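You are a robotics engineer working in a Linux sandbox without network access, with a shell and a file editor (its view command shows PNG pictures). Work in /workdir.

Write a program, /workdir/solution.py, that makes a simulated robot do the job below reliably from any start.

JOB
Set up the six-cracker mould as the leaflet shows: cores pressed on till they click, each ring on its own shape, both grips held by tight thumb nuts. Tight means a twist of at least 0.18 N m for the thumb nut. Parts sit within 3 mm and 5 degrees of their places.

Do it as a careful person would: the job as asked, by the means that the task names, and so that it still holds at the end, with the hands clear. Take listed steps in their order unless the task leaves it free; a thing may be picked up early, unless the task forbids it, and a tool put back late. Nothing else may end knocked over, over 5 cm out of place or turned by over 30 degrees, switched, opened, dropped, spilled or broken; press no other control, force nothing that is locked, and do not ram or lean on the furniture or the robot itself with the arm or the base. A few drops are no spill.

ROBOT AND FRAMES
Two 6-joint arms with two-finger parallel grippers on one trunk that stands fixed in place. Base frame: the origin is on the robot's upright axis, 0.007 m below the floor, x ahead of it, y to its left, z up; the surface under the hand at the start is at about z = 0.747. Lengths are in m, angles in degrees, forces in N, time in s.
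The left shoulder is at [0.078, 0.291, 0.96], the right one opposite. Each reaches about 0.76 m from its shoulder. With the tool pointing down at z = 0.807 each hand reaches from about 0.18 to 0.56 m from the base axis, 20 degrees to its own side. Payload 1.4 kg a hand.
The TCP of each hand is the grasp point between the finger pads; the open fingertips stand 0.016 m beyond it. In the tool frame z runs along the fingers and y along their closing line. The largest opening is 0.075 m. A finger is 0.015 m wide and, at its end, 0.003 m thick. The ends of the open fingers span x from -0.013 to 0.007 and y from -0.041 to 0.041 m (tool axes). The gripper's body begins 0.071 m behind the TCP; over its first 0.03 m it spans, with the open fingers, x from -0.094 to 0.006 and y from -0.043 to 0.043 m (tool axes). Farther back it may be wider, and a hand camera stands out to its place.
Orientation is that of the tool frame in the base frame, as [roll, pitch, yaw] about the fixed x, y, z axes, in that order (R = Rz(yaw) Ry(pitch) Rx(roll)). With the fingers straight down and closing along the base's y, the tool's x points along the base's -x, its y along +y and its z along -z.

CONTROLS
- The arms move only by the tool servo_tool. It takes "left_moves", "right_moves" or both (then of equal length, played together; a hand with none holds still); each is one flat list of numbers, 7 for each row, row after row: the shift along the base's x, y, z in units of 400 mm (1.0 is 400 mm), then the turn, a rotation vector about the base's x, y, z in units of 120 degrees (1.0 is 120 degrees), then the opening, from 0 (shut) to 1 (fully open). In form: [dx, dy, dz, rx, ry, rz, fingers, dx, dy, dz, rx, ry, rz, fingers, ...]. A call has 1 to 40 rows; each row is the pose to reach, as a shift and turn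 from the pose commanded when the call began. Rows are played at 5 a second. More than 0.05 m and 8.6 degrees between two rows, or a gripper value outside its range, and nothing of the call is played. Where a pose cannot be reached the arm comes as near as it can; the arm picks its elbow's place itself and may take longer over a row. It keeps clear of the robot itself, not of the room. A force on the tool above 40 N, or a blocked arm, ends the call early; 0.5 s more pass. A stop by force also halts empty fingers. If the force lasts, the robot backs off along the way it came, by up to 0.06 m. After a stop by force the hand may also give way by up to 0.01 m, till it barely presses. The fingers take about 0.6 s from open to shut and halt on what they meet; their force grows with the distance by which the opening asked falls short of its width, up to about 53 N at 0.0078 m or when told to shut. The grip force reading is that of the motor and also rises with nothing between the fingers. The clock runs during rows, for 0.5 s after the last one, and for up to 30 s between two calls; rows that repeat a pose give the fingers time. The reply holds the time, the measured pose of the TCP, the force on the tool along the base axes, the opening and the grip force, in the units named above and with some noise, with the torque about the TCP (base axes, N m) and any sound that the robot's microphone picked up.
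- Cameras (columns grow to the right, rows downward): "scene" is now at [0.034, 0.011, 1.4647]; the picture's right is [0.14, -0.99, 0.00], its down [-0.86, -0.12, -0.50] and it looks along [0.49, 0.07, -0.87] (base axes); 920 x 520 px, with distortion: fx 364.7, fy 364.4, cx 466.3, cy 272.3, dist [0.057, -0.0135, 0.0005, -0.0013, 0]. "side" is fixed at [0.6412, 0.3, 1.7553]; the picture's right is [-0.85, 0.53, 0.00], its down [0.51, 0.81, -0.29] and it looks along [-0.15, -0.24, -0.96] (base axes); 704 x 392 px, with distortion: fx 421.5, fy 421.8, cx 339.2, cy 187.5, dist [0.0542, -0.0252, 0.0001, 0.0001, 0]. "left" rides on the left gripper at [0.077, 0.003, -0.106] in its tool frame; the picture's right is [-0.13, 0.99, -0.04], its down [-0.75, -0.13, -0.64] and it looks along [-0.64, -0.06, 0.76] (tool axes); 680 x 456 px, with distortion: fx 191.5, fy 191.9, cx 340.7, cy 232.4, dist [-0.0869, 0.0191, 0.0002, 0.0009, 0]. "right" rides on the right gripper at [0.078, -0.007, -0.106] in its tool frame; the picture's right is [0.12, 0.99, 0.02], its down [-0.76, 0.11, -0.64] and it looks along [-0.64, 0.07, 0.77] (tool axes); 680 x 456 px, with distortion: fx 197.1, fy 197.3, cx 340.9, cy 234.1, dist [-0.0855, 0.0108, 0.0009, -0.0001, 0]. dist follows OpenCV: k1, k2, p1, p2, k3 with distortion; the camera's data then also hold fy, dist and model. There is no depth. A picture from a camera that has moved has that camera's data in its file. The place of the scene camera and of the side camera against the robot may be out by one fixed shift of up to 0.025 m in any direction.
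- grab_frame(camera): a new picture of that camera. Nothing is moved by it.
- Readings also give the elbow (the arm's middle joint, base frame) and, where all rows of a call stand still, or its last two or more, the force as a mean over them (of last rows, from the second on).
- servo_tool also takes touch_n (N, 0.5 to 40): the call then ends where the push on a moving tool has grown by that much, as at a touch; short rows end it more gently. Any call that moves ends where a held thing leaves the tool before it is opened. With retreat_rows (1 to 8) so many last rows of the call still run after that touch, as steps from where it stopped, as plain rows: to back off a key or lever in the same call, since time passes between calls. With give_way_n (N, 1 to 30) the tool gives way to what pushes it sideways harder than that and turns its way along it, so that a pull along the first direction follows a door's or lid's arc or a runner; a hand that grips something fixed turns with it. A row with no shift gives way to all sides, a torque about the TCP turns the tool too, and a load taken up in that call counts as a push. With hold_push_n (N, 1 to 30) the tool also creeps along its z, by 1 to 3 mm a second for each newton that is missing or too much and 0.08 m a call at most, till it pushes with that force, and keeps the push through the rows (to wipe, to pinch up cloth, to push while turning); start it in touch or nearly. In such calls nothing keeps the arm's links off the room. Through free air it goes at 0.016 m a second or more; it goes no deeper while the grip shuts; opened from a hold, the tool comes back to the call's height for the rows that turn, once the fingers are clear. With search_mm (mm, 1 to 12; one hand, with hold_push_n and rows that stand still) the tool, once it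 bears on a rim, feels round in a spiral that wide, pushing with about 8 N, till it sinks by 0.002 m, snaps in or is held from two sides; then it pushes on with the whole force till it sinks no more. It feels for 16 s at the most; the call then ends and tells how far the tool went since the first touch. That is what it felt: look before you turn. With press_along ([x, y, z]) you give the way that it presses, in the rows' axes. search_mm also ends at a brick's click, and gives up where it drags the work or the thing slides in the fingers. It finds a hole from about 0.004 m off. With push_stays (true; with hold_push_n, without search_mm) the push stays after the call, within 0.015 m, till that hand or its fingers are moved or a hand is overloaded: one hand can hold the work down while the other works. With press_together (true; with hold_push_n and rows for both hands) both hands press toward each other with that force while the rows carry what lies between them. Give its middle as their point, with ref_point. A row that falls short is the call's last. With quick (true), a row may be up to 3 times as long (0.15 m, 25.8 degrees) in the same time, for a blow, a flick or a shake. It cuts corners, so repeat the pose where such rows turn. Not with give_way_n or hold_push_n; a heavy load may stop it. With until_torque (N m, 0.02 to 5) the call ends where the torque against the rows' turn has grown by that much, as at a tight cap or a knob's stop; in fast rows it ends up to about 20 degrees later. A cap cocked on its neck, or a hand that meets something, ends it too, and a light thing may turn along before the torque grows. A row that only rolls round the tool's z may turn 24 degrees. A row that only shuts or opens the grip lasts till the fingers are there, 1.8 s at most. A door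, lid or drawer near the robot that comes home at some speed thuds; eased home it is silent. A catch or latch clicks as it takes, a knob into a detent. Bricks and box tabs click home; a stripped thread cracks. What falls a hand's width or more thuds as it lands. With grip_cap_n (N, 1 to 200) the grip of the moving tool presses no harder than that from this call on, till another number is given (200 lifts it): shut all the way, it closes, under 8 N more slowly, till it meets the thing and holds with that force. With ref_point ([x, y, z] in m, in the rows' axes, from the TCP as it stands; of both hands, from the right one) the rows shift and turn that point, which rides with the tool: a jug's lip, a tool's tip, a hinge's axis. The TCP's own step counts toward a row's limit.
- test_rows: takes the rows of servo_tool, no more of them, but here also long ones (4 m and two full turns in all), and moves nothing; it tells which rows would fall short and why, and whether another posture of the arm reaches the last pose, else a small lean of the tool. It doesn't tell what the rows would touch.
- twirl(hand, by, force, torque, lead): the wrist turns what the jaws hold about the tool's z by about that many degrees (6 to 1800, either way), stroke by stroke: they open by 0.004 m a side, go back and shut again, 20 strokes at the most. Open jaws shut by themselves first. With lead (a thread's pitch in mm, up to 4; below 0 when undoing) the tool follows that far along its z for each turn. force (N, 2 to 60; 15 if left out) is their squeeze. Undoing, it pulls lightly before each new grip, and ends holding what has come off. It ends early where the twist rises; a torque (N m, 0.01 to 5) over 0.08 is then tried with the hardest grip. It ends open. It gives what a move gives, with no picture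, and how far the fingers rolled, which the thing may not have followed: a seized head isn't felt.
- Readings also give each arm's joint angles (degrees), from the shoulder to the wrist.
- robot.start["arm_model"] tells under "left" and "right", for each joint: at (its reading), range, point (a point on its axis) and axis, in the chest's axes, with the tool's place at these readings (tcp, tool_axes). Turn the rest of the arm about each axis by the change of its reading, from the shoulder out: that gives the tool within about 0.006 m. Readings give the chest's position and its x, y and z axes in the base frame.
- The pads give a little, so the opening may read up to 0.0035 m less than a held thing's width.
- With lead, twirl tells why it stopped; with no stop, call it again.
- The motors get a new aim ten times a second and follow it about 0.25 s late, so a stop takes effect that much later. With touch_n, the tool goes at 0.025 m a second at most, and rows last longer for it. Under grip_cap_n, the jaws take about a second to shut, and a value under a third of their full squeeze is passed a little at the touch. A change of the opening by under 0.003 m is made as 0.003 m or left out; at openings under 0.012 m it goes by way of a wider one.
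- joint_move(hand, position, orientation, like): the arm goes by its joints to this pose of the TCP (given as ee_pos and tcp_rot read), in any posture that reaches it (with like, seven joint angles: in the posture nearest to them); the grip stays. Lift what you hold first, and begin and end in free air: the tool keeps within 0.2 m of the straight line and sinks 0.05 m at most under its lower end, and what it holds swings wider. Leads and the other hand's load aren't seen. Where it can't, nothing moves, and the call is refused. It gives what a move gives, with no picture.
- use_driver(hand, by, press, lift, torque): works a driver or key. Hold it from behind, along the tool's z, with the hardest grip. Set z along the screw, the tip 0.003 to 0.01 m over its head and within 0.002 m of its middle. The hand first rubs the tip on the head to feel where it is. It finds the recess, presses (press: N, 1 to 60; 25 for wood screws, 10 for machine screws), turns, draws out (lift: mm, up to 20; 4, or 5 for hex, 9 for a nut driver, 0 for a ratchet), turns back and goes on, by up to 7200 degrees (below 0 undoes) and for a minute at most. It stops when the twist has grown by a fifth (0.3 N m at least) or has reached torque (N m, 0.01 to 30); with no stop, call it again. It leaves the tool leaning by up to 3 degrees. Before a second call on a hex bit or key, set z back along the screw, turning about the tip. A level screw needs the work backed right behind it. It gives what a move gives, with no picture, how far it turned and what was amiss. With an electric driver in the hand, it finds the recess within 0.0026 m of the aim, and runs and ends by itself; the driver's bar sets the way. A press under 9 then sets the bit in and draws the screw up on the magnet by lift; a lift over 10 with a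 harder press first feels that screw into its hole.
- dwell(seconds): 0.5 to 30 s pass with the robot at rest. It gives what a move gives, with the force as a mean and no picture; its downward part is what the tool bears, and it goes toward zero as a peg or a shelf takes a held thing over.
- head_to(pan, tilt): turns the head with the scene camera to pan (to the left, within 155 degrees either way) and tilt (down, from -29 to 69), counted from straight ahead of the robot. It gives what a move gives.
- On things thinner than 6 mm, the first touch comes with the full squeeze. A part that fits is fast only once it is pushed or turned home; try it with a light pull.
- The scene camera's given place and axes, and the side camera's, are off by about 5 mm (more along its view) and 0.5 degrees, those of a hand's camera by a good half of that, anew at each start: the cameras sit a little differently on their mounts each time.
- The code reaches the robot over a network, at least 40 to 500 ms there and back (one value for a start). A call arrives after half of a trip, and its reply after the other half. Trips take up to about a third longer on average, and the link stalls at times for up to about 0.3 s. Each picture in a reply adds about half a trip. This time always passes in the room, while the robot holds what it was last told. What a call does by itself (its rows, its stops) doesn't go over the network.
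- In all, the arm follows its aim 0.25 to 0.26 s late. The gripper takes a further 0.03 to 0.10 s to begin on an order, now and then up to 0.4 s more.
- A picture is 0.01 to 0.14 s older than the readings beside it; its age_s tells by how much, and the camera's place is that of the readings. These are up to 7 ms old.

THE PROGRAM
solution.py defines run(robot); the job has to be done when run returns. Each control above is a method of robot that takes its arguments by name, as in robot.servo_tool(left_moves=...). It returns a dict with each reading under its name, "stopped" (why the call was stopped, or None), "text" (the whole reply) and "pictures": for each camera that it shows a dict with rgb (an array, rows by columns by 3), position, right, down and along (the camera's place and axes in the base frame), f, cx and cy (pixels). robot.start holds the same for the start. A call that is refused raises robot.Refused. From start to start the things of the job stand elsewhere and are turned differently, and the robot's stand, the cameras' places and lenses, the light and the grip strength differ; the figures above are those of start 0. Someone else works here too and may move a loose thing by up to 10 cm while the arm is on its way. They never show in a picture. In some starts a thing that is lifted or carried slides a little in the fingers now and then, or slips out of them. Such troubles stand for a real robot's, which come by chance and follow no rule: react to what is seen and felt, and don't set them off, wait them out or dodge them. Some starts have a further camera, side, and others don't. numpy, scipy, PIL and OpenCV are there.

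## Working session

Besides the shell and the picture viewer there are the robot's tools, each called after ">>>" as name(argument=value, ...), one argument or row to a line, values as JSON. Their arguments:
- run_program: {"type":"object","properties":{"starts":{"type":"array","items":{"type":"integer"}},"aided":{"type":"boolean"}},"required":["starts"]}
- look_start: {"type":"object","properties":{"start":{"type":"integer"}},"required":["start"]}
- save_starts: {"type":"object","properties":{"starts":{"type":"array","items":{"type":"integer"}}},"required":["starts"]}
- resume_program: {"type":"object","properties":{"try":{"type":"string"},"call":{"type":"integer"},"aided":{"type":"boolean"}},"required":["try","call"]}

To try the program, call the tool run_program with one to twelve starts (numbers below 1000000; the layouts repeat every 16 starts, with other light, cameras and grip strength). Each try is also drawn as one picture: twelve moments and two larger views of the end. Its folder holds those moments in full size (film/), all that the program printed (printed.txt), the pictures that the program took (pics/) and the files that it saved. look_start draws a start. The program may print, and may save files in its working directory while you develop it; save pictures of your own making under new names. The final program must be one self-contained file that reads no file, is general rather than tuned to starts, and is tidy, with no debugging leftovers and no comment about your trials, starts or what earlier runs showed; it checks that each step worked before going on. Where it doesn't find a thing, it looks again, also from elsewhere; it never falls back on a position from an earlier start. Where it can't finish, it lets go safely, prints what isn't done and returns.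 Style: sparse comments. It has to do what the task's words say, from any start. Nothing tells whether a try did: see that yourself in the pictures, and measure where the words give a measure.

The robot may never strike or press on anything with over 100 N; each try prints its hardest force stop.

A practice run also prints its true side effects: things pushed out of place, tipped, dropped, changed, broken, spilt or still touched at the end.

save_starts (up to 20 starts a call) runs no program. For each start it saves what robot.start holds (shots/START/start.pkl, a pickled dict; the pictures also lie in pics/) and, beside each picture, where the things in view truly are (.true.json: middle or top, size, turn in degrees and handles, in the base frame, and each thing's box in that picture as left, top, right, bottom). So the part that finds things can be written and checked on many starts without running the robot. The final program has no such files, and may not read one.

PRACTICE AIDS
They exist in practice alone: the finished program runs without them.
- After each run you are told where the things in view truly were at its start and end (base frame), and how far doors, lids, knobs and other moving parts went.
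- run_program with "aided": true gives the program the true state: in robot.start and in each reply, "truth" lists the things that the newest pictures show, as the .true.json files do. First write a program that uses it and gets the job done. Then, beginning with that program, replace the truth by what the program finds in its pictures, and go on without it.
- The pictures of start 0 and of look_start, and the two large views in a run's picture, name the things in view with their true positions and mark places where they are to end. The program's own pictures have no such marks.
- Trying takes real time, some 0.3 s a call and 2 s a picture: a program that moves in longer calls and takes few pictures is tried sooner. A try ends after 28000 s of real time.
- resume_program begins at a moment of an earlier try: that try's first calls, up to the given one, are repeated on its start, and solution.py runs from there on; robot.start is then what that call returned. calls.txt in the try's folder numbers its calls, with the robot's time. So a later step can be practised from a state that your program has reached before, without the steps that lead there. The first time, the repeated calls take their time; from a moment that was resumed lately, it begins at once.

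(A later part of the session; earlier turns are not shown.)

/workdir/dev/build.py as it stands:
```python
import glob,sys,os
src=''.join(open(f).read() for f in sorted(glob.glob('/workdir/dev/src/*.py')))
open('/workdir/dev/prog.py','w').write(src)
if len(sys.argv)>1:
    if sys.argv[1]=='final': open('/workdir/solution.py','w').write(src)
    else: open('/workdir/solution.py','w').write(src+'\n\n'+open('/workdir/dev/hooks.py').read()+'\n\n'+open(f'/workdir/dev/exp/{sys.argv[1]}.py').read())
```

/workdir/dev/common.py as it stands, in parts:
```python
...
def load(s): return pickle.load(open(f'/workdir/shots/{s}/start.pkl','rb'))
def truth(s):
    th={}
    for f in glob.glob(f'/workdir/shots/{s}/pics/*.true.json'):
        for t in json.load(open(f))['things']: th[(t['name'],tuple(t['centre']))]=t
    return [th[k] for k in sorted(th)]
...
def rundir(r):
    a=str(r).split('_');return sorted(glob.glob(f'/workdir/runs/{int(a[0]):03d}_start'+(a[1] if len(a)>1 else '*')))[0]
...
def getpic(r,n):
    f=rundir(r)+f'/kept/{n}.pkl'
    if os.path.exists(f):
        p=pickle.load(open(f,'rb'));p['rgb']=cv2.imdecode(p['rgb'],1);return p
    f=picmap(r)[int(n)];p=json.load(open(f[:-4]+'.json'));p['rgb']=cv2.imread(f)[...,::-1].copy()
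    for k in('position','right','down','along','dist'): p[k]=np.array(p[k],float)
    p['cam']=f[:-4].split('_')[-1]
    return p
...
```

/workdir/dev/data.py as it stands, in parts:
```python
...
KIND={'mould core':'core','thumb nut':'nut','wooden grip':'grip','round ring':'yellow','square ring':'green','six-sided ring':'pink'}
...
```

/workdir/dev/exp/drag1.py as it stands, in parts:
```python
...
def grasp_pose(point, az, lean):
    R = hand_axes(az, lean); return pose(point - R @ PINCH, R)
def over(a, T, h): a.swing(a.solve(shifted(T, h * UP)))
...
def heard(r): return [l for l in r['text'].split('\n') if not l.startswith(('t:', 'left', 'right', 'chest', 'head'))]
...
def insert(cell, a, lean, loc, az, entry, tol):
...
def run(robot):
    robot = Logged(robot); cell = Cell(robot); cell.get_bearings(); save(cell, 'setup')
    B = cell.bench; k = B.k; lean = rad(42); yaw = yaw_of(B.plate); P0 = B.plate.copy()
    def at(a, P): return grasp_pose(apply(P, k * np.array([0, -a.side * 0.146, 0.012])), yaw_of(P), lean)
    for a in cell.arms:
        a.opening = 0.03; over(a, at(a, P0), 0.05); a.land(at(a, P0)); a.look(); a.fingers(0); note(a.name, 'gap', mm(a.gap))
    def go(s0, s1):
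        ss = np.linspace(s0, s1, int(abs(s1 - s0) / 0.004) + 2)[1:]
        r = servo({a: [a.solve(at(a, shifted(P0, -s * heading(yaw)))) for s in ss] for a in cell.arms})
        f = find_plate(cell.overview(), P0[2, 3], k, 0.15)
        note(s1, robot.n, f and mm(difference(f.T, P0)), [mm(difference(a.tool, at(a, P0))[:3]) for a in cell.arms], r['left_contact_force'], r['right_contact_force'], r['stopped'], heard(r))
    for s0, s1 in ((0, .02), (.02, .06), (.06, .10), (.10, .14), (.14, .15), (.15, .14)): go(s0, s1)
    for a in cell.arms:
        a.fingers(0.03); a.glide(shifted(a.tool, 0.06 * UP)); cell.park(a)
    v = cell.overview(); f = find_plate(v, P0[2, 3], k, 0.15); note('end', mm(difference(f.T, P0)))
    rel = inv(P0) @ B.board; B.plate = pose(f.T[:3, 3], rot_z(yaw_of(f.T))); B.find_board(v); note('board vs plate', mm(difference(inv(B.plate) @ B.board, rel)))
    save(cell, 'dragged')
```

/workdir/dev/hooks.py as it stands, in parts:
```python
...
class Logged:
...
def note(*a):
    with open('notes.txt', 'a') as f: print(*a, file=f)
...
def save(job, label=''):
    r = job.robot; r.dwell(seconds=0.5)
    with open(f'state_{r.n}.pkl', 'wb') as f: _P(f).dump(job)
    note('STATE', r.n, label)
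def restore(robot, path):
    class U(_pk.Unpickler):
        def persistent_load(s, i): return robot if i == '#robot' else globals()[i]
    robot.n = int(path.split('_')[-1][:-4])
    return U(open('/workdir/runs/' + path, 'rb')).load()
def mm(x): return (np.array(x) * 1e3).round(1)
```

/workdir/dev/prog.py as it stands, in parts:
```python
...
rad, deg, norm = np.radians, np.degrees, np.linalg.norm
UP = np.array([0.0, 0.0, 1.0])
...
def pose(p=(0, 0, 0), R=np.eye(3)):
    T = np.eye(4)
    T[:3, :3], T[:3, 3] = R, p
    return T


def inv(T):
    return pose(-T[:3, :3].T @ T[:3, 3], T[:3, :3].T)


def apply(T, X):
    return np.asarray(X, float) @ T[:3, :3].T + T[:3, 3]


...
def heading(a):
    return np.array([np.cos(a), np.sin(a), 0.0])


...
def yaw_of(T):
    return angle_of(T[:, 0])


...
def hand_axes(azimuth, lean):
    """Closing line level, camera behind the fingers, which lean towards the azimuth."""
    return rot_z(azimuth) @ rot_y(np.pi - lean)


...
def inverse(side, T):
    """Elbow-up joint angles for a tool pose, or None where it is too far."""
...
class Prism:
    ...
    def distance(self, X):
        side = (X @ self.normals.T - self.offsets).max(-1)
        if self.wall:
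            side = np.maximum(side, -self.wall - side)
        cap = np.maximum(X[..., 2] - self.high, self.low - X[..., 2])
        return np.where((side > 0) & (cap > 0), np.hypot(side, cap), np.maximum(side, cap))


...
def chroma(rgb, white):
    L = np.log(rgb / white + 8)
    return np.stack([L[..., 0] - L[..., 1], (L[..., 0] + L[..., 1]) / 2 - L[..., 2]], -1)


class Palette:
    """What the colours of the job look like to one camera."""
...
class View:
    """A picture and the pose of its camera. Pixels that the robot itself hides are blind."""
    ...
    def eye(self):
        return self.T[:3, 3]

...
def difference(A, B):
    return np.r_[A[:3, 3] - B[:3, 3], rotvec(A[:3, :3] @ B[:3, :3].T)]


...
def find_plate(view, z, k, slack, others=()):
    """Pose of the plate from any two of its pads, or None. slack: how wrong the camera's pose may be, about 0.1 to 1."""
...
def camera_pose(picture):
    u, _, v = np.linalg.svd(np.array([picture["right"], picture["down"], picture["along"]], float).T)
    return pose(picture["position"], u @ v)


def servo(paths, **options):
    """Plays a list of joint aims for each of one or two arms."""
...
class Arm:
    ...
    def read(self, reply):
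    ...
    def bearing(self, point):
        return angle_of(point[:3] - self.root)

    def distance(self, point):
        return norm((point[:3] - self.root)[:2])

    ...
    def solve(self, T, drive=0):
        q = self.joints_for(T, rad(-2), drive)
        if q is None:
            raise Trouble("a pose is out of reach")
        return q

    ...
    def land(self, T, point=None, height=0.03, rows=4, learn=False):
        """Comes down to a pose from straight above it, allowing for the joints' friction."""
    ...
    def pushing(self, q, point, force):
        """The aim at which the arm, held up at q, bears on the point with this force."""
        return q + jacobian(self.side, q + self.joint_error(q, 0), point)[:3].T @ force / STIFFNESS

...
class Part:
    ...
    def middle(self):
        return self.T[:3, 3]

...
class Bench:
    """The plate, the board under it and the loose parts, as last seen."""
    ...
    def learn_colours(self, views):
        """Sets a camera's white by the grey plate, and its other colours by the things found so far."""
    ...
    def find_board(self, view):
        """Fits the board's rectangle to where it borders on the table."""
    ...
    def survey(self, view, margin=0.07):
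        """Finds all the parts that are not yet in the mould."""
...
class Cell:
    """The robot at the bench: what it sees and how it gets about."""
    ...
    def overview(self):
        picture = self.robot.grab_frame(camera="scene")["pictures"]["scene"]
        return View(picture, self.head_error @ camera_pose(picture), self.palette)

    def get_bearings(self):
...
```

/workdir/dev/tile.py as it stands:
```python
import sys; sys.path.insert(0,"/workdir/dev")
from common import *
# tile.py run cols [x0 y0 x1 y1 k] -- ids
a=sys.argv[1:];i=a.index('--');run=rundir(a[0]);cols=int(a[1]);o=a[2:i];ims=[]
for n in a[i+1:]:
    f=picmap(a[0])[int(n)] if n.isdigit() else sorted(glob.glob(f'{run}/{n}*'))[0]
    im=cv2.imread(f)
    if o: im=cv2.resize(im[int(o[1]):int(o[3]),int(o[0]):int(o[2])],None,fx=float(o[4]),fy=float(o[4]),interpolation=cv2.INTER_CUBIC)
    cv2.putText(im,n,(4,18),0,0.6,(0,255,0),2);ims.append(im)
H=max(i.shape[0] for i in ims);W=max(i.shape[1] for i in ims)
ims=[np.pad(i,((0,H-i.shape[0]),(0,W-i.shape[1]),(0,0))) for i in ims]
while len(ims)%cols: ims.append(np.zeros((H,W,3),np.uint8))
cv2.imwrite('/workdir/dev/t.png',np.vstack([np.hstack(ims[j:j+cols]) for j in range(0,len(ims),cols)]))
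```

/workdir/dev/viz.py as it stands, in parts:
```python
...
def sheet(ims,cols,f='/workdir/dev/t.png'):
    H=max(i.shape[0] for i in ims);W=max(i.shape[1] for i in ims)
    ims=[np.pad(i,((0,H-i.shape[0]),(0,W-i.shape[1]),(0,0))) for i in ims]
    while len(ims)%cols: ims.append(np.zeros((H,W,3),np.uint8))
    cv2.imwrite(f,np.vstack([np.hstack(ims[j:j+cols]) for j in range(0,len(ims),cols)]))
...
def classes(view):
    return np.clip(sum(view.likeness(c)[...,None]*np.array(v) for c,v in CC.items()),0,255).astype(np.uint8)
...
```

>>> run_program(
  starts=[21],
  aided=true,
)

```text
start 21: the program crashed; ended at 101 s after 63 calls; force stops 0; side effects: gm plate is still touched; picture: runs/021_start21/film.png
truly, at the start (base frame, m): round ring middle [0.749, 0.284, 0.761], turned 88.0 degrees; six-sided ring middle [0.627, 0.28, 0.761], turned 144.0 degrees; square ring middle [0.534, 0.273, 0.761], turned 117.0 degrees; round ring middle [0.654, -0.209, 0.761], turned 178.0 degrees; six-sided ring middle [0.559, -0.214, 0.761], turned 175.0 degrees; square ring middle [0.758, -0.208, 0.761], turned 137.0 degrees; wooden grip middle [0.537, 0.156, 0.761], turned -121.0 degrees; wooden grip middle [0.537, -0.034, 0.761], turned 89.0 degrees; mould core middle [0.461, 0.25, 0.76], turned 13.0 degrees; mould core middle [0.447, 0.185, 0.76], turned -25.0 degrees; mould core middle [0.452, 0.1, 0.764], turned 116.0 degrees; mould core middle [0.447, 0.033, 0.764], turned -163.0 degrees; mould core middle [0.458, -0.01, 0.76], turned -20.0 degrees; mould core middle [0.478, -0.064, 0.76], turned -78.0 degrees; thumb nut middle [0.435, 0.29, 0.759], turned 170.0 degrees; thumb nut middle [0.493, -0.108, 0.759], turned -33.0 degrees
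truly, at the end (base frame, m): round ring middle [0.749, 0.284, 0.761], turned 88.0 degrees; six-sided ring middle [0.627, 0.28, 0.761], turned 144.0 degrees; square ring middle [0.534, 0.273, 0.761], turned 117.0 degrees; round ring middle [0.654, -0.209, 0.761], turned 178.0 degrees; six-sided ring middle [0.559, -0.214, 0.761], turned 175.0 degrees; square ring middle [0.758, -0.208, 0.761], turned 137.0 degrees; wooden grip middle [0.537, 0.156, 0.761], turned -121.0 degrees; wooden grip middle [0.537, -0.034, 0.761], turned 89.0 degrees; mould core middle [0.461, 0.252, 0.761], turned 79.0 degrees; mould core middle [0.449, 0.185, 0.761], turned -11.0 degrees; mould core middle [0.452, 0.1, 0.764], turned 116.0 degrees; mould core middle [0.447, 0.033, 0.764], turned -163.0 degrees; mould core middle [0.46, -0.01, 0.761], turned -3.0 degrees; mould core middle [0.48, -0.066, 0.761], turned -53.0 degrees; thumb nut middle [0.435, 0.29, 0.759], turned 170.0 degrees; thumb nut middle [0.493, -0.108, 0.759], turned -33.0 degrees
Traceback (most recent call last):
  File "solution.py", line 1138, in run
    a.opening = 0.03; over(a, at(a, P0), 0.05); a.land(at(a, P0)); a.look(); a.fingers(0); note(a.name, 'gap', mm(a.gap))
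                      ~~~~^^^^^^^^^^^^^^^^^^^^
  File "solution.py", line 1088, in over
    def over(a, T, h): a.swing(a.solve(shifted(T, h * UP)))
                               ~~~~~~~^^^^^^^^^^^^^^^^^^^^
  File "solution.py", line 661, in solve
    raise Trouble("a pose is out of reach")
<run_path>.Trouble: a pose is out of reach
```

```bash
cd /workdir && cat runs/021_start21/notes.txt
```

```text
STATE 59 setup
left gap 5.5
```

View /workdir/runs/021_start21/film.png

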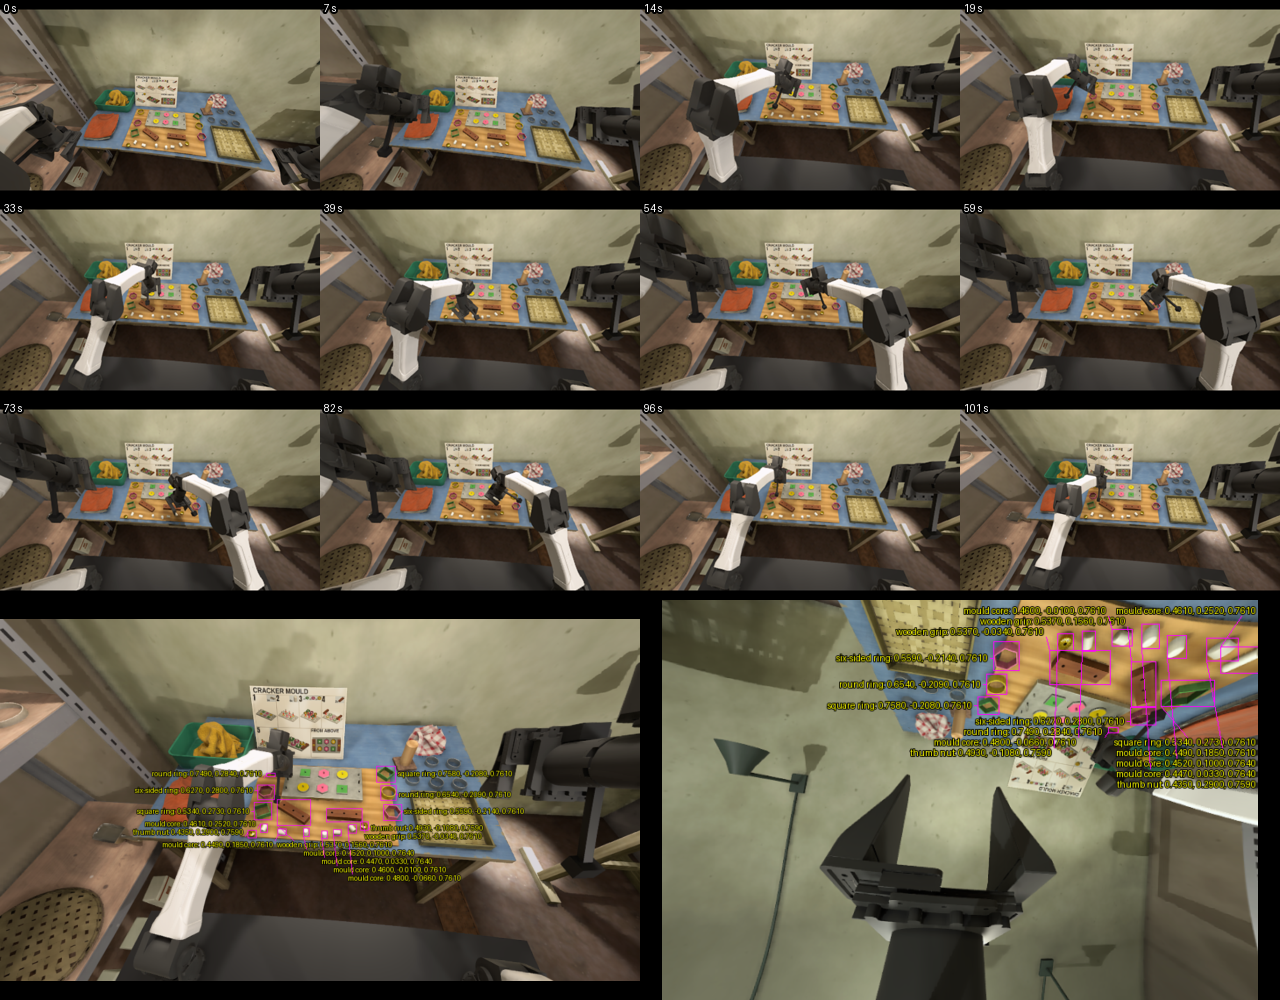

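```bash
cd /workdir && python3 - <<'EOF'
s=open('dev/exp/drag1.py').read()
s=s.replace("cell = Cell(robot); cell.get_bearings(); save(cell, 'setup')","cell = restore(robot, '021_start21/state_59.pkl')")
s=s.replace("yaw_of(P), lean)","a.bearing(apply(P0, k * np.array([0, -a.side * 0.146, 0.012]))), lean)").replace("rad(42)","rad(45)")
open('dev/exp/drag1.py','w').write(s)
EOF
python3 dev/build.py drag1
```

```text
(no output)
```

>>> resume_program(
  try="runs/021_start21",
  call=59,
  aided=true,
)

```text
start 21: the program crashed; ended at 101 s after 4 calls; force stops 0; side effects: gm plate is still touched; picture: runs/022_start21/film.png
truly, at the start (base frame, m): round ring middle [0.749, 0.284, 0.761], turned 88.0 degrees; six-sided ring middle [0.627, 0.28, 0.761], turned 144.0 degrees; square ring middle [0.534, 0.273, 0.761], turned 117.0 degrees; round ring middle [0.654, -0.209, 0.761], turned 178.0 degrees; six-sided ring middle [0.559, -0.214, 0.761], turned 175.0 degrees; square ring middle [0.758, -0.208, 0.761], turned 137.0 degrees; wooden grip middle [0.537, 0.156, 0.761], turned -121.0 degrees; wooden grip middle [0.537, -0.034, 0.761], turned 89.0 degrees; mould core middle [0.461, 0.25, 0.76], turned 13.0 degrees; mould core middle [0.447, 0.185, 0.76], turned -25.0 degrees; mould core middle [0.452, 0.1, 0.764], turned 116.0 degrees; mould core middle [0.447, 0.033, 0.764], turned -163.0 degrees; mould core middle [0.458, -0.01, 0.76], turned -20.0 degrees; mould core middle [0.478, -0.064, 0.76], turned -78.0 degrees; thumb nut middle [0.435, 0.29, 0.759], turned 170.0 degrees; thumb nut middle [0.493, -0.108, 0.759], turned -33.0 degrees
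truly, at the end (base frame, m): round ring middle [0.749, 0.284, 0.761], turned 88.0 degrees; six-sided ring middle [0.627, 0.28, 0.761], turned 144.0 degrees; square ring middle [0.534, 0.273, 0.761], turned 117.0 degrees; round ring middle [0.654, -0.209, 0.761], turned 178.0 degrees; six-sided ring middle [0.559, -0.214, 0.761], turned 175.0 degrees; square ring middle [0.758, -0.208, 0.761], turned 137.0 degrees; wooden grip middle [0.537, 0.156, 0.761], turned -121.0 degrees; wooden grip middle [0.537, -0.034, 0.761], turned 89.0 degrees; mould core middle [0.461, 0.252, 0.761], turned 79.0 degrees; mould core middle [0.449, 0.185, 0.761], turned -11.0 degrees; mould core middle [0.452, 0.1, 0.764], turned 116.0 degrees; mould core middle [0.447, 0.033, 0.764], turned -163.0 degrees; mould core middle [0.46, -0.01, 0.761], turned -3.0 degrees; mould core middle [0.48, -0.066, 0.761], turned -53.0 degrees; thumb nut middle [0.435, 0.29, 0.759], turned 170.0 degrees; thumb nut middle [0.493, -0.108, 0.759], turned -33.0 degrees
Traceback (most recent call last):
  File "solution.py", line 1138, in run
    a.opening = 0.03; over(a, at(a, P0), 0.05); a.land(at(a, P0)); a.look(); a.fingers(0); note(a.name, 'gap', mm(a.gap))
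                      ~~~~^^^^^^^^^^^^^^^^^^^^
  File "solution.py", line 1088, in over
    def over(a, T, h): a.swing(a.solve(shifted(T, h * UP)))
                               ~~~~~~~^^^^^^^^^^^^^^^^^^^^
  File "solution.py", line 661, in solve
    raise Trouble("a pose is out of reach")
<run_path>.Trouble: a pose is out of reach
```

```bash
cd /workdir && cat runs/022_start21/notes.txt
```

```text
left gap 5.5
```

```bash
cd /workdir && cat > dev/st.py <<'EOF'
import sys; sys.path.insert(0,'/workdir/dev')
import types
src=open('/workdir/dev/prog.py').read()+'\n'+open('/workdir/dev/hooks.py').read()
exec(compile(src,'prog','exec'),globals())
from common import rundir,pickles,getpic
class Dummy:
    Refused=Exception
def state(run,n): return restore(Dummy(),rundir(run).split('/')[-1]+f'/state_{n}.pkl')
EOF
cat > /tmp/a.py <<'EOF'
import sys; sys.path.insert(0,'/workdir/dev')
from st import *
c=state('21',59);B=c.bench;k=B.k;print(k,B.plate[:3,3],deg(yaw_of(B.plate)))
PINCH = np.array([0.001, 0, 0.008])
for a in c.arms:
  for x in (0,-.045):
    p=apply(B.plate,k*np.array([x,-a.side*.146,.012]));print(a.name,p,a.distance(p),deg(a.errors[:6]))
    for lean in(30,35,40,45,50):
        R=hand_axes(a.bearing(p),rad(lean));q=inverse(a.side,pose(p-R@PINCH,R));print(lean,None if q is None else deg(q).round())
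EOF
python3 /tmp/a.py
```

```text
1.0042566450430794 [0.697  0.0712 0.7744] 1.4042239844391813
left [0.6935 0.2177 0.7864] 0.6387694803168668 [-1.7929  0.0079  0.1567  0.4112  0.2174  1.9044]
30 None
35 [ 7. 83. 15. 47. -0.  0.]
40 [ 7. 69. 46. 25. -0. -0.]
45 [ 7. 64. 59. 12.  0.  0.]
50 [ 7. 61. 69.  1. -0. -0.]
left [0.6483 0.2166 0.7864] 0.5941505518388605 [-1.7929  0.0079  0.1567  0.4112  0.2174  1.9044]
30 [ 8. 66. 48. 36. -0. -0.]
35 [ 8. 60. 62. 23. -0. -0.]
40 [ 8. 56. 72. 12.  0.  0.]
45 [ 8. 53. 80.  2.  0.  0.]
50 [ 8. 51. 87. -9.  0.  0.]
right [ 0.7006 -0.0754  0.7864] 0.6788625240310318 [ 1.5273 -0.3809  0.3067 -3.4947  0.1318 -1.2438]
30 None
35 None
40 None
45 [19. 86. 15. 34. -0. -0.]
50 [19. 73. 44. 13. -0. -0.]
right [ 0.6555 -0.0765  0.7864] 0.6360139978549829 [ 1.5273 -0.3809  0.3067 -3.4947  0.1318 -1.2438]
30 None
35 [21. 78. 26. 41. -0. -0.]
40 [21. 68. 48. 24.  0.  0.]
45 [21. 63. 61. 11. -0. -0.]
50 [21. 60. 70. -0. -0. -0.]
```

```bash
cd /workdir && sed -i 's/np.array(\[0, -a.side \* 0.146, 0.012\])/np.array([-0.045, -a.side * 0.146, 0.005])/g; s/rad(45)/rad(42)/' dev/exp/drag1.py && python3 dev/build.py drag1
```

```text
(no output)
```

>>> resume_program(
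  try="runs/021_start21",
  call=59,
  aided=true,
)

```text
start 21: the program ran to its end; ended at 141 s after 28 calls; force stops 0; side effects: none; picture: runs/023_start21/film.png
truly, at the start (base frame, m): round ring middle [0.749, 0.284, 0.761], turned 88.0 degrees; six-sided ring middle [0.627, 0.28, 0.761], turned 144.0 degrees; square ring middle [0.534, 0.273, 0.761], turned 117.0 degrees; round ring middle [0.654, -0.209, 0.761], turned 178.0 degrees; six-sided ring middle [0.559, -0.214, 0.761], turned 175.0 degrees; square ring middle [0.758, -0.208, 0.761], turned 137.0 degrees; wooden grip middle [0.537, 0.156, 0.761], turned -121.0 degrees; wooden grip middle [0.537, -0.034, 0.761], turned 89.0 degrees; mould core middle [0.461, 0.25, 0.76], turned 13.0 degrees; mould core middle [0.447, 0.185, 0.76], turned -25.0 degrees; mould core middle [0.452, 0.1, 0.764], turned 116.0 degrees; mould core middle [0.447, 0.033, 0.764], turned -163.0 degrees; mould core middle [0.458, -0.01, 0.76], turned -20.0 degrees; mould core middle [0.478, -0.064, 0.76], turned -78.0 degrees; thumb nut middle [0.435, 0.29, 0.759], turned 170.0 degrees; thumb nut middle [0.493, -0.108, 0.759], turned -33.0 degrees
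truly, at the end (base frame, m): round ring middle [0.726, 0.284, 0.761], turned 88.0 degrees; six-sided ring middle [0.604, 0.279, 0.761], turned 144.0 degrees; square ring middle [0.511, 0.272, 0.761], turned 117.0 degrees; round ring middle [0.635, -0.209, 0.761], turned 178.0 degrees; six-sided ring middle [0.54, -0.216, 0.761], turned 176.0 degrees; square ring middle [0.739, -0.207, 0.761], turned 138.0 degrees; wooden grip middle [0.452, 0.153, 0.761], turned -89.0 degrees; wooden grip middle [0.455, -0.034, 0.761], turned 91.0 degrees; mould core middle [0.437, 0.252, 0.761], turned 79.0 degrees; mould core middle [0.415, 0.184, 0.761], turned 170.0 degrees; mould core middle [0.426, 0.098, 0.764], turned 117.0 degrees; mould core middle [0.424, 0.031, 0.764], turned -163.0 degrees; mould core middle [0.428, -0.013, 0.76], turned 1.0 degrees; mould core middle [0.422, -0.043, 0.76], turned -47.0 degrees; thumb nut middle [0.408, 0.288, 0.759], turned 171.0 degrees; thumb nut middle [0.462, -0.113, 0.759], turned -23.0 degrees
```

```bash
cd /workdir && cat runs/023_start21/notes.txt
```

```text
left gap 5.5
right gap 5.5
0.02 69 [-2.1 -0.1 -0.  -1.7 -0.6  2.9] [array([-4.6, -0. ,  0.4]), array([-4.3,  0. ,  0.8])] [9.0, -2.0, -4.3] [14.7, 4.8, -4.8] None []
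0.06 71 [-44.5  -1.6   1.2  -2.1   1.   14. ] [array([-47.6,  -1.5,   0.1]), array([-44.7,  -1.9,   0.9])] [9.2, -1.8, -5.5] [12.7, 4.6, -5.2] None []
0.1 73 [-84.   -3.2   1.   -0.2  -0.6  13.9] [array([-87.4,  -3.1,   0. ]), array([-84.6,  -3.4,   0.3])] [8.9, -0.8, -7.1] [7.5, 3.0, -3.7] None []
0.14 75 [-124.    -4.1    1.2   -0.5    1.7   16.7] [array([-128.2,   -4.6,    0.2]), array([-124.6,   -4.8,   -0. ])] [8.7, -1.1, -5.9] [7.1, 1.3, -4.3] None []
0.15 77 [-134.9   -4.3    1.5   -0.7    1.6   15.8] [array([-138.7,   -5. ,    0.2]), array([-135.5,   -5.2,    0.4])] [6.6, -0.3, -4.5] [8.6, 2.6, -5.4] None []
0.14 79 [-135.6   -4.3    1.5   -0.9    1.4   14.2] [array([-139.4,   -5.5,   -0.1]), array([-135.8,   -5.4,    0.3])] [-0.2, -0.8, -2.5] [-0.1, -0.8, -3.2] None []
end [-136.1   -4.3    2.    -1.3    1.4   14. ]
board vs plate [90.3 -0.3  0.   0.   0.  -6.1]
STATE 87 dragged
```

```bash
cd /workdir
cat runs/005_start0/solution.py | head -50; python3 dev/tile.py 23 3 300 150 640 340 2 -- 69 71 73 75 77 86
```

```text
import sys; sys.path.insert(0,'/workdir/dev')
from rob import *
def brief(r,h):
    L=[l for l in r['text'].split('\n') if not l.startswith(('right' if h=='left' else 'left','chest','head',h+'_elbow',h+' joints'))]
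    print(' | '.join(L).replace(h+'_',''),'STOP',r['stopped'])
def run(robot):
    b=Rob(robot);rad=np.radians;h='left'
    y=rad(-13);ey=np.array([-np.sin(y),np.cos(y),0])
    b.pic('side')
    for f in (10,20,30):
        r=b.shift(h,[0,0,0],hold=25,hold_push_n=f,press_along=list(-ey));brief(r,h)
        b.pic(h)
    b.pic('side')
    r=b.shift(h,[0,0,0],hold=2);brief(r,h)
    r=b.shift(h,ey*0.03);brief(r,h)
    b.save()
```

View /workdir/dev/t.png

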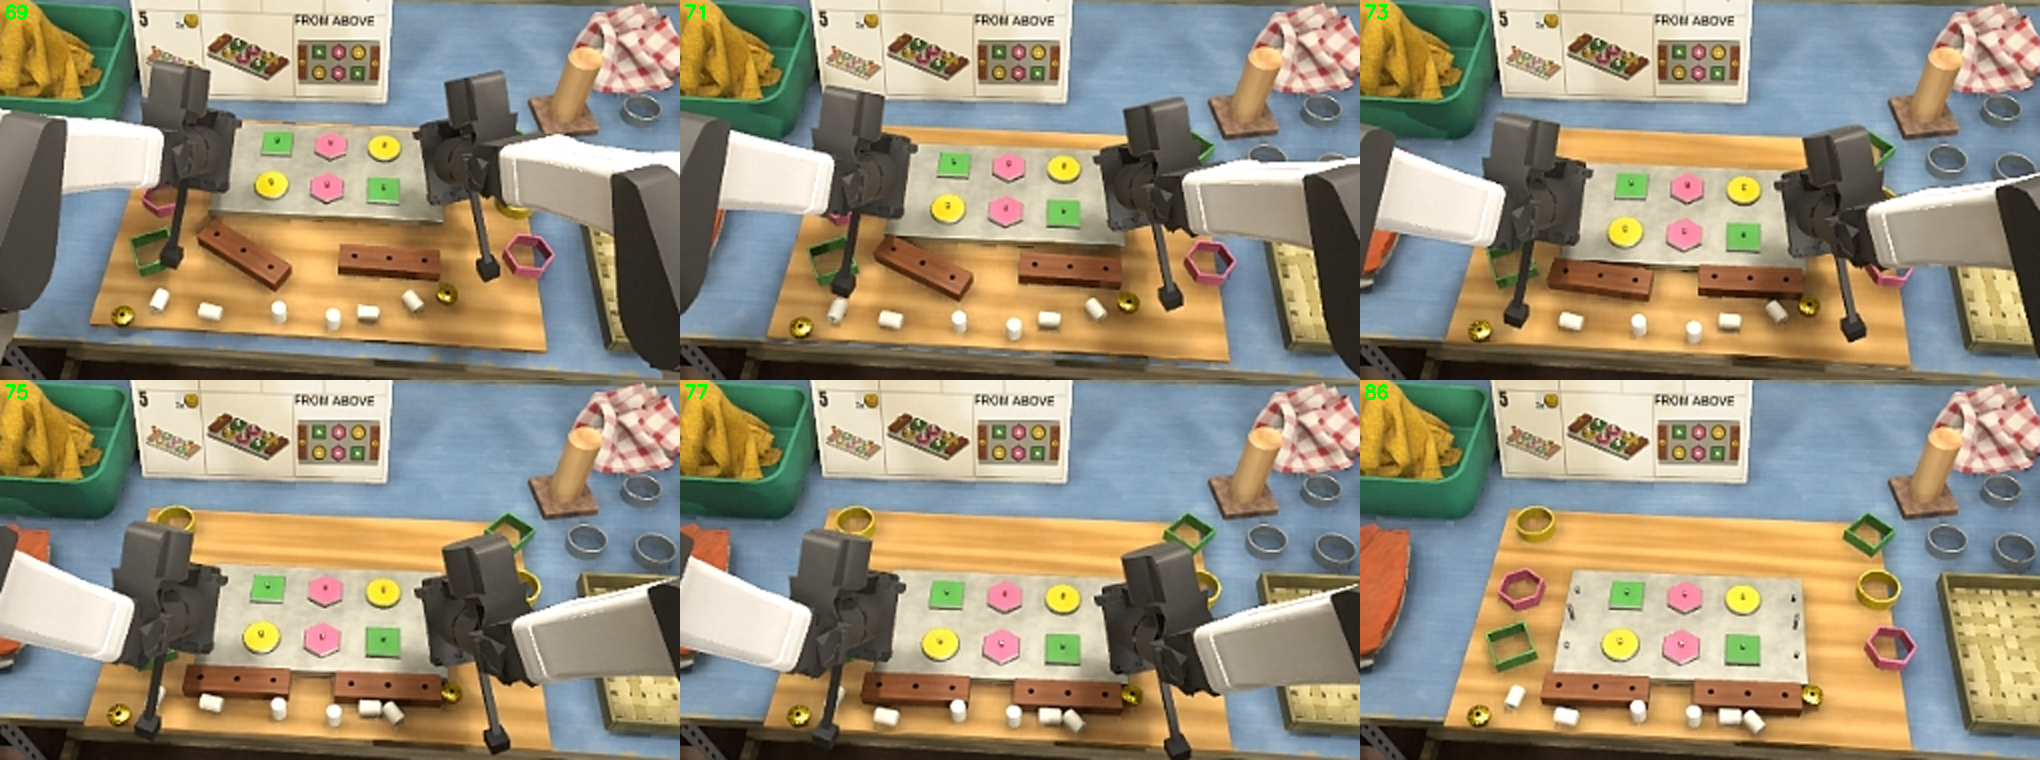

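```bash
cd /workdir && cat dev/exp/base.txt > dev/exp/drag2.py && cat >> dev/exp/drag2.py <<'EOF'
def run(robot):
    robot = Logged(robot); cell = restore(robot, '021_start21/state_59.pkl')
    B = cell.bench; k = B.k; lean = rad(8); yaw = yaw_of(B.plate); P0 = B.plate.copy(); spot = {}
    for a in cell.arms:
        C = apply(B.board, [(x, -a.side * y, 0) for x in np.arange(-.13, -.07, .01) for y in np.arange(.14, .22, .01)])
        d = np.min([p.body.distance(apply(inv(p.T), C)) for p in B.parts], 0); spot[a] = C[d.argmax()]; note(spot[a], d.max())
    def at(a, s): return grasp_pose(spot[a] + 0.008 * UP - s * heading(yaw), yaw, lean)
    for a in cell.arms:
        a.opening = 0.012; over(a, at(a, 0), 0.04); a.land(at(a, 0))
    def go(s0, s1, N):
        ss = np.r_[s0, s0, np.linspace(s0, s1, int(abs(s1 - s0) / 0.004) + 2)[1:]]
        r = servo({a: [a.pushing(a.solve(at(a, s)), spot[a] - s * heading(yaw), -N * UP - 0.5 * N * heading(yaw)) for s in ss] for a in cell.arms})
        f = find_plate(cell.overview(), P0[2, 3], k, 0.15)
        note(N, s1, robot.n, f and mm(difference(f.T, P0))[[0, 1, 5]], [mm(difference(a.tool, at(a, 0))[[0, 1, 2, 4]]) for a in cell.arms], r['left_contact_force'], r['right_contact_force'], r['stopped'], heard(r))
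        return r['stopped']
    for s0, s1, N in ((0, 0, 8), (0, .015, 8), (.015, .03, 8), (.03, .045, 13), (.045, .06, 13), (.06, .075, 18), (.075, .09, 18), (.09, .105, 24), (.105, .12, 24)):
        if go(s0, s1, N): break
EOF
python3 dev/build.py drag2
```

```text
(no output)
```

>>> resume_program(
  try="runs/021_start21",
  call=59,
  aided=true,
)

```text
start 21: the program crashed; ended at 105 s after 5 calls; force stops 0; side effects: gm board is still touched; gm grip0 is still touched; picture: runs/024_start21/film.png
truly, at the start (base frame, m): round ring middle [0.749, 0.284, 0.761], turned 88.0 degrees; six-sided ring middle [0.627, 0.28, 0.761], turned 144.0 degrees; square ring middle [0.534, 0.273, 0.761], turned 117.0 degrees; round ring middle [0.654, -0.209, 0.761], turned 178.0 degrees; six-sided ring middle [0.559, -0.214, 0.761], turned 175.0 degrees; square ring middle [0.758, -0.208, 0.761], turned 137.0 degrees; wooden grip middle [0.537, 0.156, 0.761], turned -121.0 degrees; wooden grip middle [0.537, -0.034, 0.761], turned 89.0 degrees; mould core middle [0.461, 0.25, 0.76], turned 13.0 degrees; mould core middle [0.447, 0.185, 0.76], turned -25.0 degrees; mould core middle [0.452, 0.1, 0.764], turned 116.0 degrees; mould core middle [0.447, 0.033, 0.764], turned -163.0 degrees; mould core middle [0.458, -0.01, 0.76], turned -20.0 degrees; mould core middle [0.478, -0.064, 0.76], turned -78.0 degrees; thumb nut middle [0.435, 0.29, 0.759], turned 170.0 degrees; thumb nut middle [0.493, -0.108, 0.759], turned -33.0 degrees
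truly, at the end (base frame, m): round ring middle [0.749, 0.284, 0.761], turned 88.0 degrees; six-sided ring middle [0.627, 0.28, 0.761], turned 144.0 degrees; square ring middle [0.534, 0.273, 0.761], turned 117.0 degrees; round ring middle [0.654, -0.209, 0.761], turned 178.0 degrees; six-sided ring middle [0.559, -0.214, 0.761], turned 175.0 degrees; square ring middle [0.758, -0.208, 0.761], turned 137.0 degrees; wooden grip middle [0.537, 0.156, 0.761], turned -121.0 degrees; wooden grip middle [0.537, -0.034, 0.761], turned 89.0 degrees; mould core middle [0.461, 0.252, 0.761], turned 79.0 degrees; mould core middle [0.449, 0.185, 0.761], turned -11.0 degrees; mould core middle [0.452, 0.1, 0.764], turned 116.0 degrees; mould core middle [0.447, 0.033, 0.764], turned -163.0 degrees; mould core middle [0.46, -0.01, 0.761], turned -4.0 degrees; mould core middle [0.48, -0.066, 0.761], turned -53.0 degrees; thumb nut middle [0.435, 0.29, 0.759], turned 170.0 degrees; thumb nut middle [0.493, -0.108, 0.759], turned -33.0 degrees
Traceback (most recent call last):
  File "solution.py", line 1149, in run
    if go(s0, s1, N): break
       ~~^^^^^^^^^^^
  File "solution.py", line 1144, in go
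    r = servo({a: [a.pushing(a.solve(at(a, s)), spot[a] - s * heading(yaw), -N * UP - 0.5 * N * heading(yaw)) for s in ss] for a in cell.arms})
  File "solution.py", line 558, in servo
    reply = arms[0].robot.servo_tool(**moves, **options)
  File "solution.py", line 1050, in call
    try: r = getattr(s._r, name)(**k)
             ~~~~~~~~~~~~~~~~~~~^^^^^
Refused: row 1 steps farther than a row can; nothing moved
```

```bash
cd /workdir && cat runs/024_start21/notes.txt
```

```text
[0.5351 0.2068 0.7523] 0.04392654562468443
[ 0.5435 -0.1331  0.7523] 0.04275397625569256
```

```bash
cd /workdir && cat > /tmp/a.py <<'EOF'
import sys; sys.path.insert(0,'/workdir/dev')
from st import *
c=state('21',59);B=c.bench;k=B.k;print(k,B.plate[:3,3],deg(yaw_of(B.plate)),B.board[:3,3],B.board_half, mm(difference(c.head_error,np.eye(4))))
for p in B.parts: print(p.kind,p.middle.round(3),round(deg(yaw_of(p.T))),round(p.merit,2),p.lying)
EOF
python3 /tmp/a.py; python3 dev/tile.py 21 1 -- 58
```

```text
1.0042566450430794 [0.697  0.0712 0.7744] 1.4042239844391813 [0.6185 0.0688 0.7523] [0.1816 0.2791] [ 27.8   8.9 -11.5   0.    0.   20.4]
grip [ 0.543 -0.021  0.762] 91 0.5 False
green [0.533 0.286 0.762] 30 0.74 False
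green [ 0.771 -0.189  0.763] 49 0.73 False
pink [ 0.571 -0.2    0.763] 25 0.91 False
pink [0.626 0.295 0.762] 52 0.88 False
yellow [ 0.665 -0.194  0.762] 1 0.71 False
yellow [0.747 0.302 0.762] -3 0.7 False
nut [ 0.502 -0.096  0.76 ] 2 0.7 False
nut [0.435 0.301 0.76 ] 5 0.6 False
core [0.452 0.044 0.765] -8 0.99 False
core [0.455 0.111 0.765] -10 0.95 False
core [0.449 0.196 0.761] 106 0.85 True
core [0.464 0.002 0.761] 94 0.79 True
core [0.458 0.262 0.761] 100 0.76 True
core [ 0.49  -0.05   0.761] 98 0.58 True
```

View /workdir/dev/t.png

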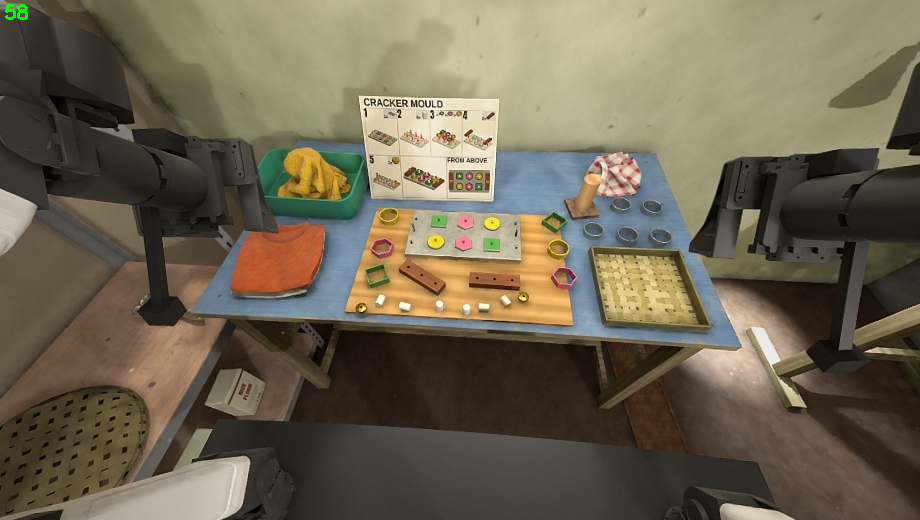

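```bash
cd /workdir
mkdir -p dev/ds; python3 - <<'EOF'
import sys; sys.path.insert(0,'/workdir/dev')
from common import *
pickle.dump(getpic('21',58),open('/workdir/dev/ds/21_58.pkl','wb'))
s=open('dev/exp/drag2.py').read()
s=s.replace("    def at(a, s)","    spot[cell.arms[0]][:2] = 0.495, 0.22\n    def at(a, s)")
s=s.replace("r = servo({a: [a.pushing(a.solve(at(a, s)), spot[a] - s * heading(yaw), -N * UP - 0.5 * N * heading(yaw)) for s in ss] for a in cell.arms})",
"""Q = {a: [a.pushing(a.solve(at(a, s)), spot[a] - s * heading(yaw), -N * UP - 0.5 * N * heading(yaw)) for s in ss] for a in cell.arms}
        r = servo({a: list(np.linspace(a.aim, Q[a][0], 5)[1:]) + Q[a] for a in cell.arms})""")
open('dev/exp/drag2.py','w').write(s)
EOF
python3 dev/build.py drag2
```

```text
(no output)
```

>>> resume_program(
  try="runs/021_start21",
  call=59,
  aided=true,
)

```text
start 21: the program ran to its end; ended at 133 s after 22 calls; force stops 0; side effects: none; picture: runs/025_start21/film.png
truly, at the start (base frame, m): round ring middle [0.749, 0.284, 0.761], turned 88.0 degrees; six-sided ring middle [0.627, 0.28, 0.761], turned 144.0 degrees; square ring middle [0.534, 0.273, 0.761], turned 117.0 degrees; round ring middle [0.654, -0.209, 0.761], turned 178.0 degrees; six-sided ring middle [0.559, -0.214, 0.761], turned 175.0 degrees; square ring middle [0.758, -0.208, 0.761], turned 137.0 degrees; wooden grip middle [0.537, 0.156, 0.761], turned -121.0 degrees; wooden grip middle [0.537, -0.034, 0.761], turned 89.0 degrees; mould core middle [0.461, 0.25, 0.76], turned 13.0 degrees; mould core middle [0.447, 0.185, 0.76], turned -25.0 degrees; mould core middle [0.452, 0.1, 0.764], turned 116.0 degrees; mould core middle [0.447, 0.033, 0.764],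 turned -163.0 degrees; mould core middle [0.458, -0.01, 0.76], turned -20.0 degrees; mould core middle [0.478, -0.064, 0.76], turned -78.0 degrees; thumb nut middle [0.435, 0.29, 0.759], turned 170.0 degrees; thumb nut middle [0.493, -0.108, 0.759], turned -33.0 degrees
truly, at the end (base frame, m): round ring middle [0.749, 0.284, 0.761], turned 88.0 degrees; six-sided ring middle [0.626, 0.28, 0.761], turned 144.0 degrees; square ring middle [0.533, 0.274, 0.761], turned 117.0 degrees; round ring middle [0.654, -0.209, 0.761], turned 178.0 degrees; six-sided ring middle [0.559, -0.214, 0.761], turned 175.0 degrees; square ring middle [0.758, -0.208, 0.761], turned 137.0 degrees; wooden grip middle [0.536, 0.156, 0.761], turned -121.0 degrees; wooden grip middle [0.536, -0.034, 0.761], turned 89.0 degrees; mould core middle [0.461, 0.252, 0.761], turned 79.0 degrees; mould core middle [0.449, 0.185, 0.761], turned -11.0 degrees; mould core middle [0.452, 0.1, 0.764], turned 116.0 degrees; mould core middle [0.446, 0.033, 0.764], turned -163.0 degrees; mould core middle [0.459, -0.01, 0.761], turned -3.0 degrees; mould core middle [0.479, -0.066, 0.761], turned -53.0 degrees; thumb nut middle [0.435, 0.29, 0.759], turned 170.0 degrees; thumb nut middle [0.492, -0.108, 0.759], turned -33.0 degrees
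```

```bash
cd /workdir && cat runs/025_start21/notes.txt
```

```text
[0.5351 0.2068 0.7523] 0.04392654562468443
[ 0.5435 -0.1331  0.7523] 0.04275397625569256
8 0 65 [-0.2 -0.  -1.6] [array([-6.7,  1. , -2.7, 24.4]), array([-6.7, -0.3,  0.7, 24.8])] [6.6, -0.2, 7.0] [0.6, -1.1, 7.7] None []
8 0.015 67 [-0.2  0.  -1.4] [array([-17.9,   1.5,  -2.8,  15.1]), array([-17.6,  -0.6,  -2.2,  14.5])] [7.3, -0.3, 7.0] [7.4, 2.2, 7.2] None []
8 0.03 69 [-0.2  0.  -1.2] [array([-30.1,   2.2,  -2.2,   3.4]), array([-30.9,  -2.2,  -2.2,  10.6])] [6.1, -0.8, 7.1] [9.9, 2.5, 7.4] None []
13 0.045 71 [-0.2  0.  -1.8] [array([-55.9,   2.8,  -3.5,  51.7]), array([-54.8,  -4.7,  -2.8,  45.7])] [7.5, 0.9, 12.3] [7.2, 0.8, 13.2] None []
13 0.06 73 [-0.6 -0.  -1.6] [array([-76.5,   2.4,  -4. ,  71.5]), array([-69.9,  -5.9,  -2.9,  45.4])] [6.5, 1.9, 13.6] [8.3, 0.4, 13.7] None []
18 0.075 75 [-0.9 -0.  -2. ] [array([-102.4,    4.5,  -13.7,  111.3]), array([-97.7,  -8. ,  -4.2, 104.8])] [9.6, 1.1, 12.2] [10.1, 0.1, 18.3] None []
18 0.09 77 [-0.7 -0.1 -1.6] [array([-193.3,   16. ,  -27.3,  392.7]), array([-115.6,   -9. ,   -4.5,  110.7])] [1.5, -0.2, -1.2] [10.4, -0.4, 17.5] None []
24 0.105 79 [-1.  -0.1 -2. ] [array([-243.7,   21.2,  -23.5,  528.5]), array([-136.7,  -13.1,  -13. ,  135.8])] [2.3, -0.4, -1.8] [13.3, 0.1, 20.6] None []
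24 0.12 81 [-0.9  0.  -2. ] [array([-257.5,   21.8,  -20.2,  524.6]), array([-140.2,  -13.2,  -13.6,   89.5])] [1.5, 0.3, -1.8] [12.0, -1.1, 17.5] None []
```

```bash
cd /workdir
cat > /tmp/a.py <<'EOF'
import sys; sys.path.insert(0,'/workdir/dev')
from data import *
for s in range(16):
    T={}
    for z in (s,s+16):
        for t in truth(z):
            if not any(np.linalg.norm(np.array(t['centre'][:2])-u['centre'][:2])<.012 for u in T.values()): T[len(T)]=t
    o=[]
    for t in T.values():
        p=t['centre'];d=min(np.hypot(p[0]-.06,p[1]-y) for y in(.3,-.3))
        if d>.66 or (t['tilt']>3 and 'core' not in t['name']) or ('core' in t['name'] and t['tilt'] not in(0,90)): o.append(f"{KIND[t['name']]} {d:.3f} t{t['tilt']}")
    print(s,len(T),sum('core' in t['name'] and t['tilt']==90 for t in T.values()),o)
from st import state
c=state('21',59);B0=c.bench;p=pickle.load(open('/workdir/dev/ds/21_58.pkl','rb'))
v=P.View(p,c.head_error@P.camera_pose(p),P.Palette());B=P.Bench(B0.plate,B0.k);ims=[]
for i in range(2):
    B.learn_colours([v]);B.find_board(v);B.survey(v);print(v.palette.colours['brown'].ravel(),v.palette.colours['board'].ravel(),[(q.kind,round(q.merit,2)) for q in B.parts[:2]]);ims.append(cv2.resize(classes(v)[190:340,330:600],None,fx=3,fy=3))
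print(P.chroma(v.rgb[275:279,415:419],v.palette.white).mean((0,1)))
sheet(ims,2)
EOF
python3 /tmp/a.py
```

```text
0 16 5 ['yellow 0.643 t11']
1 16 5 ['green 0.668 t0', 'green 0.707 t0']
2 16 5 []
3 16 4 []
4 16 5 ['yellow 0.387 t16', 'green 0.538 t14']
5 16 4 ['yellow 0.689 t0', 'green 0.704 t0']
6 16 2 ['green 0.677 t0']
7 16 2 ['green 0.692 t0']
8 16 5 ['yellow 0.708 t0', 'nut 0.441 t42']
9 16 4 []
10 16 5 ['yellow 0.725 t0']
11 16 2 ['yellow 0.625 t12', 'green 0.702 t0']
12 16 3 ['yellow 0.683 t0']
13 16 4 ['yellow 0.692 t11']
14 16 3 ['yellow 0.689 t11', 'green 0.750 t13']
15 16 6 ['pink 0.708 t0', 'green 0.707 t0']
[0.5152 0.4684 0.8352 0.6184] [0.1999 0.4406 0.2705 0.5961] [('grip', np.float64(0.77)), ('grip', np.float64(0.76))]
[0.5102 0.9077 0.6633 1.18  ] [0.1999 0.4406 0.2705 0.5961] [('grip', np.float64(0.5)), ('green', np.float64(0.74))]
[0.426  0.5238]
```

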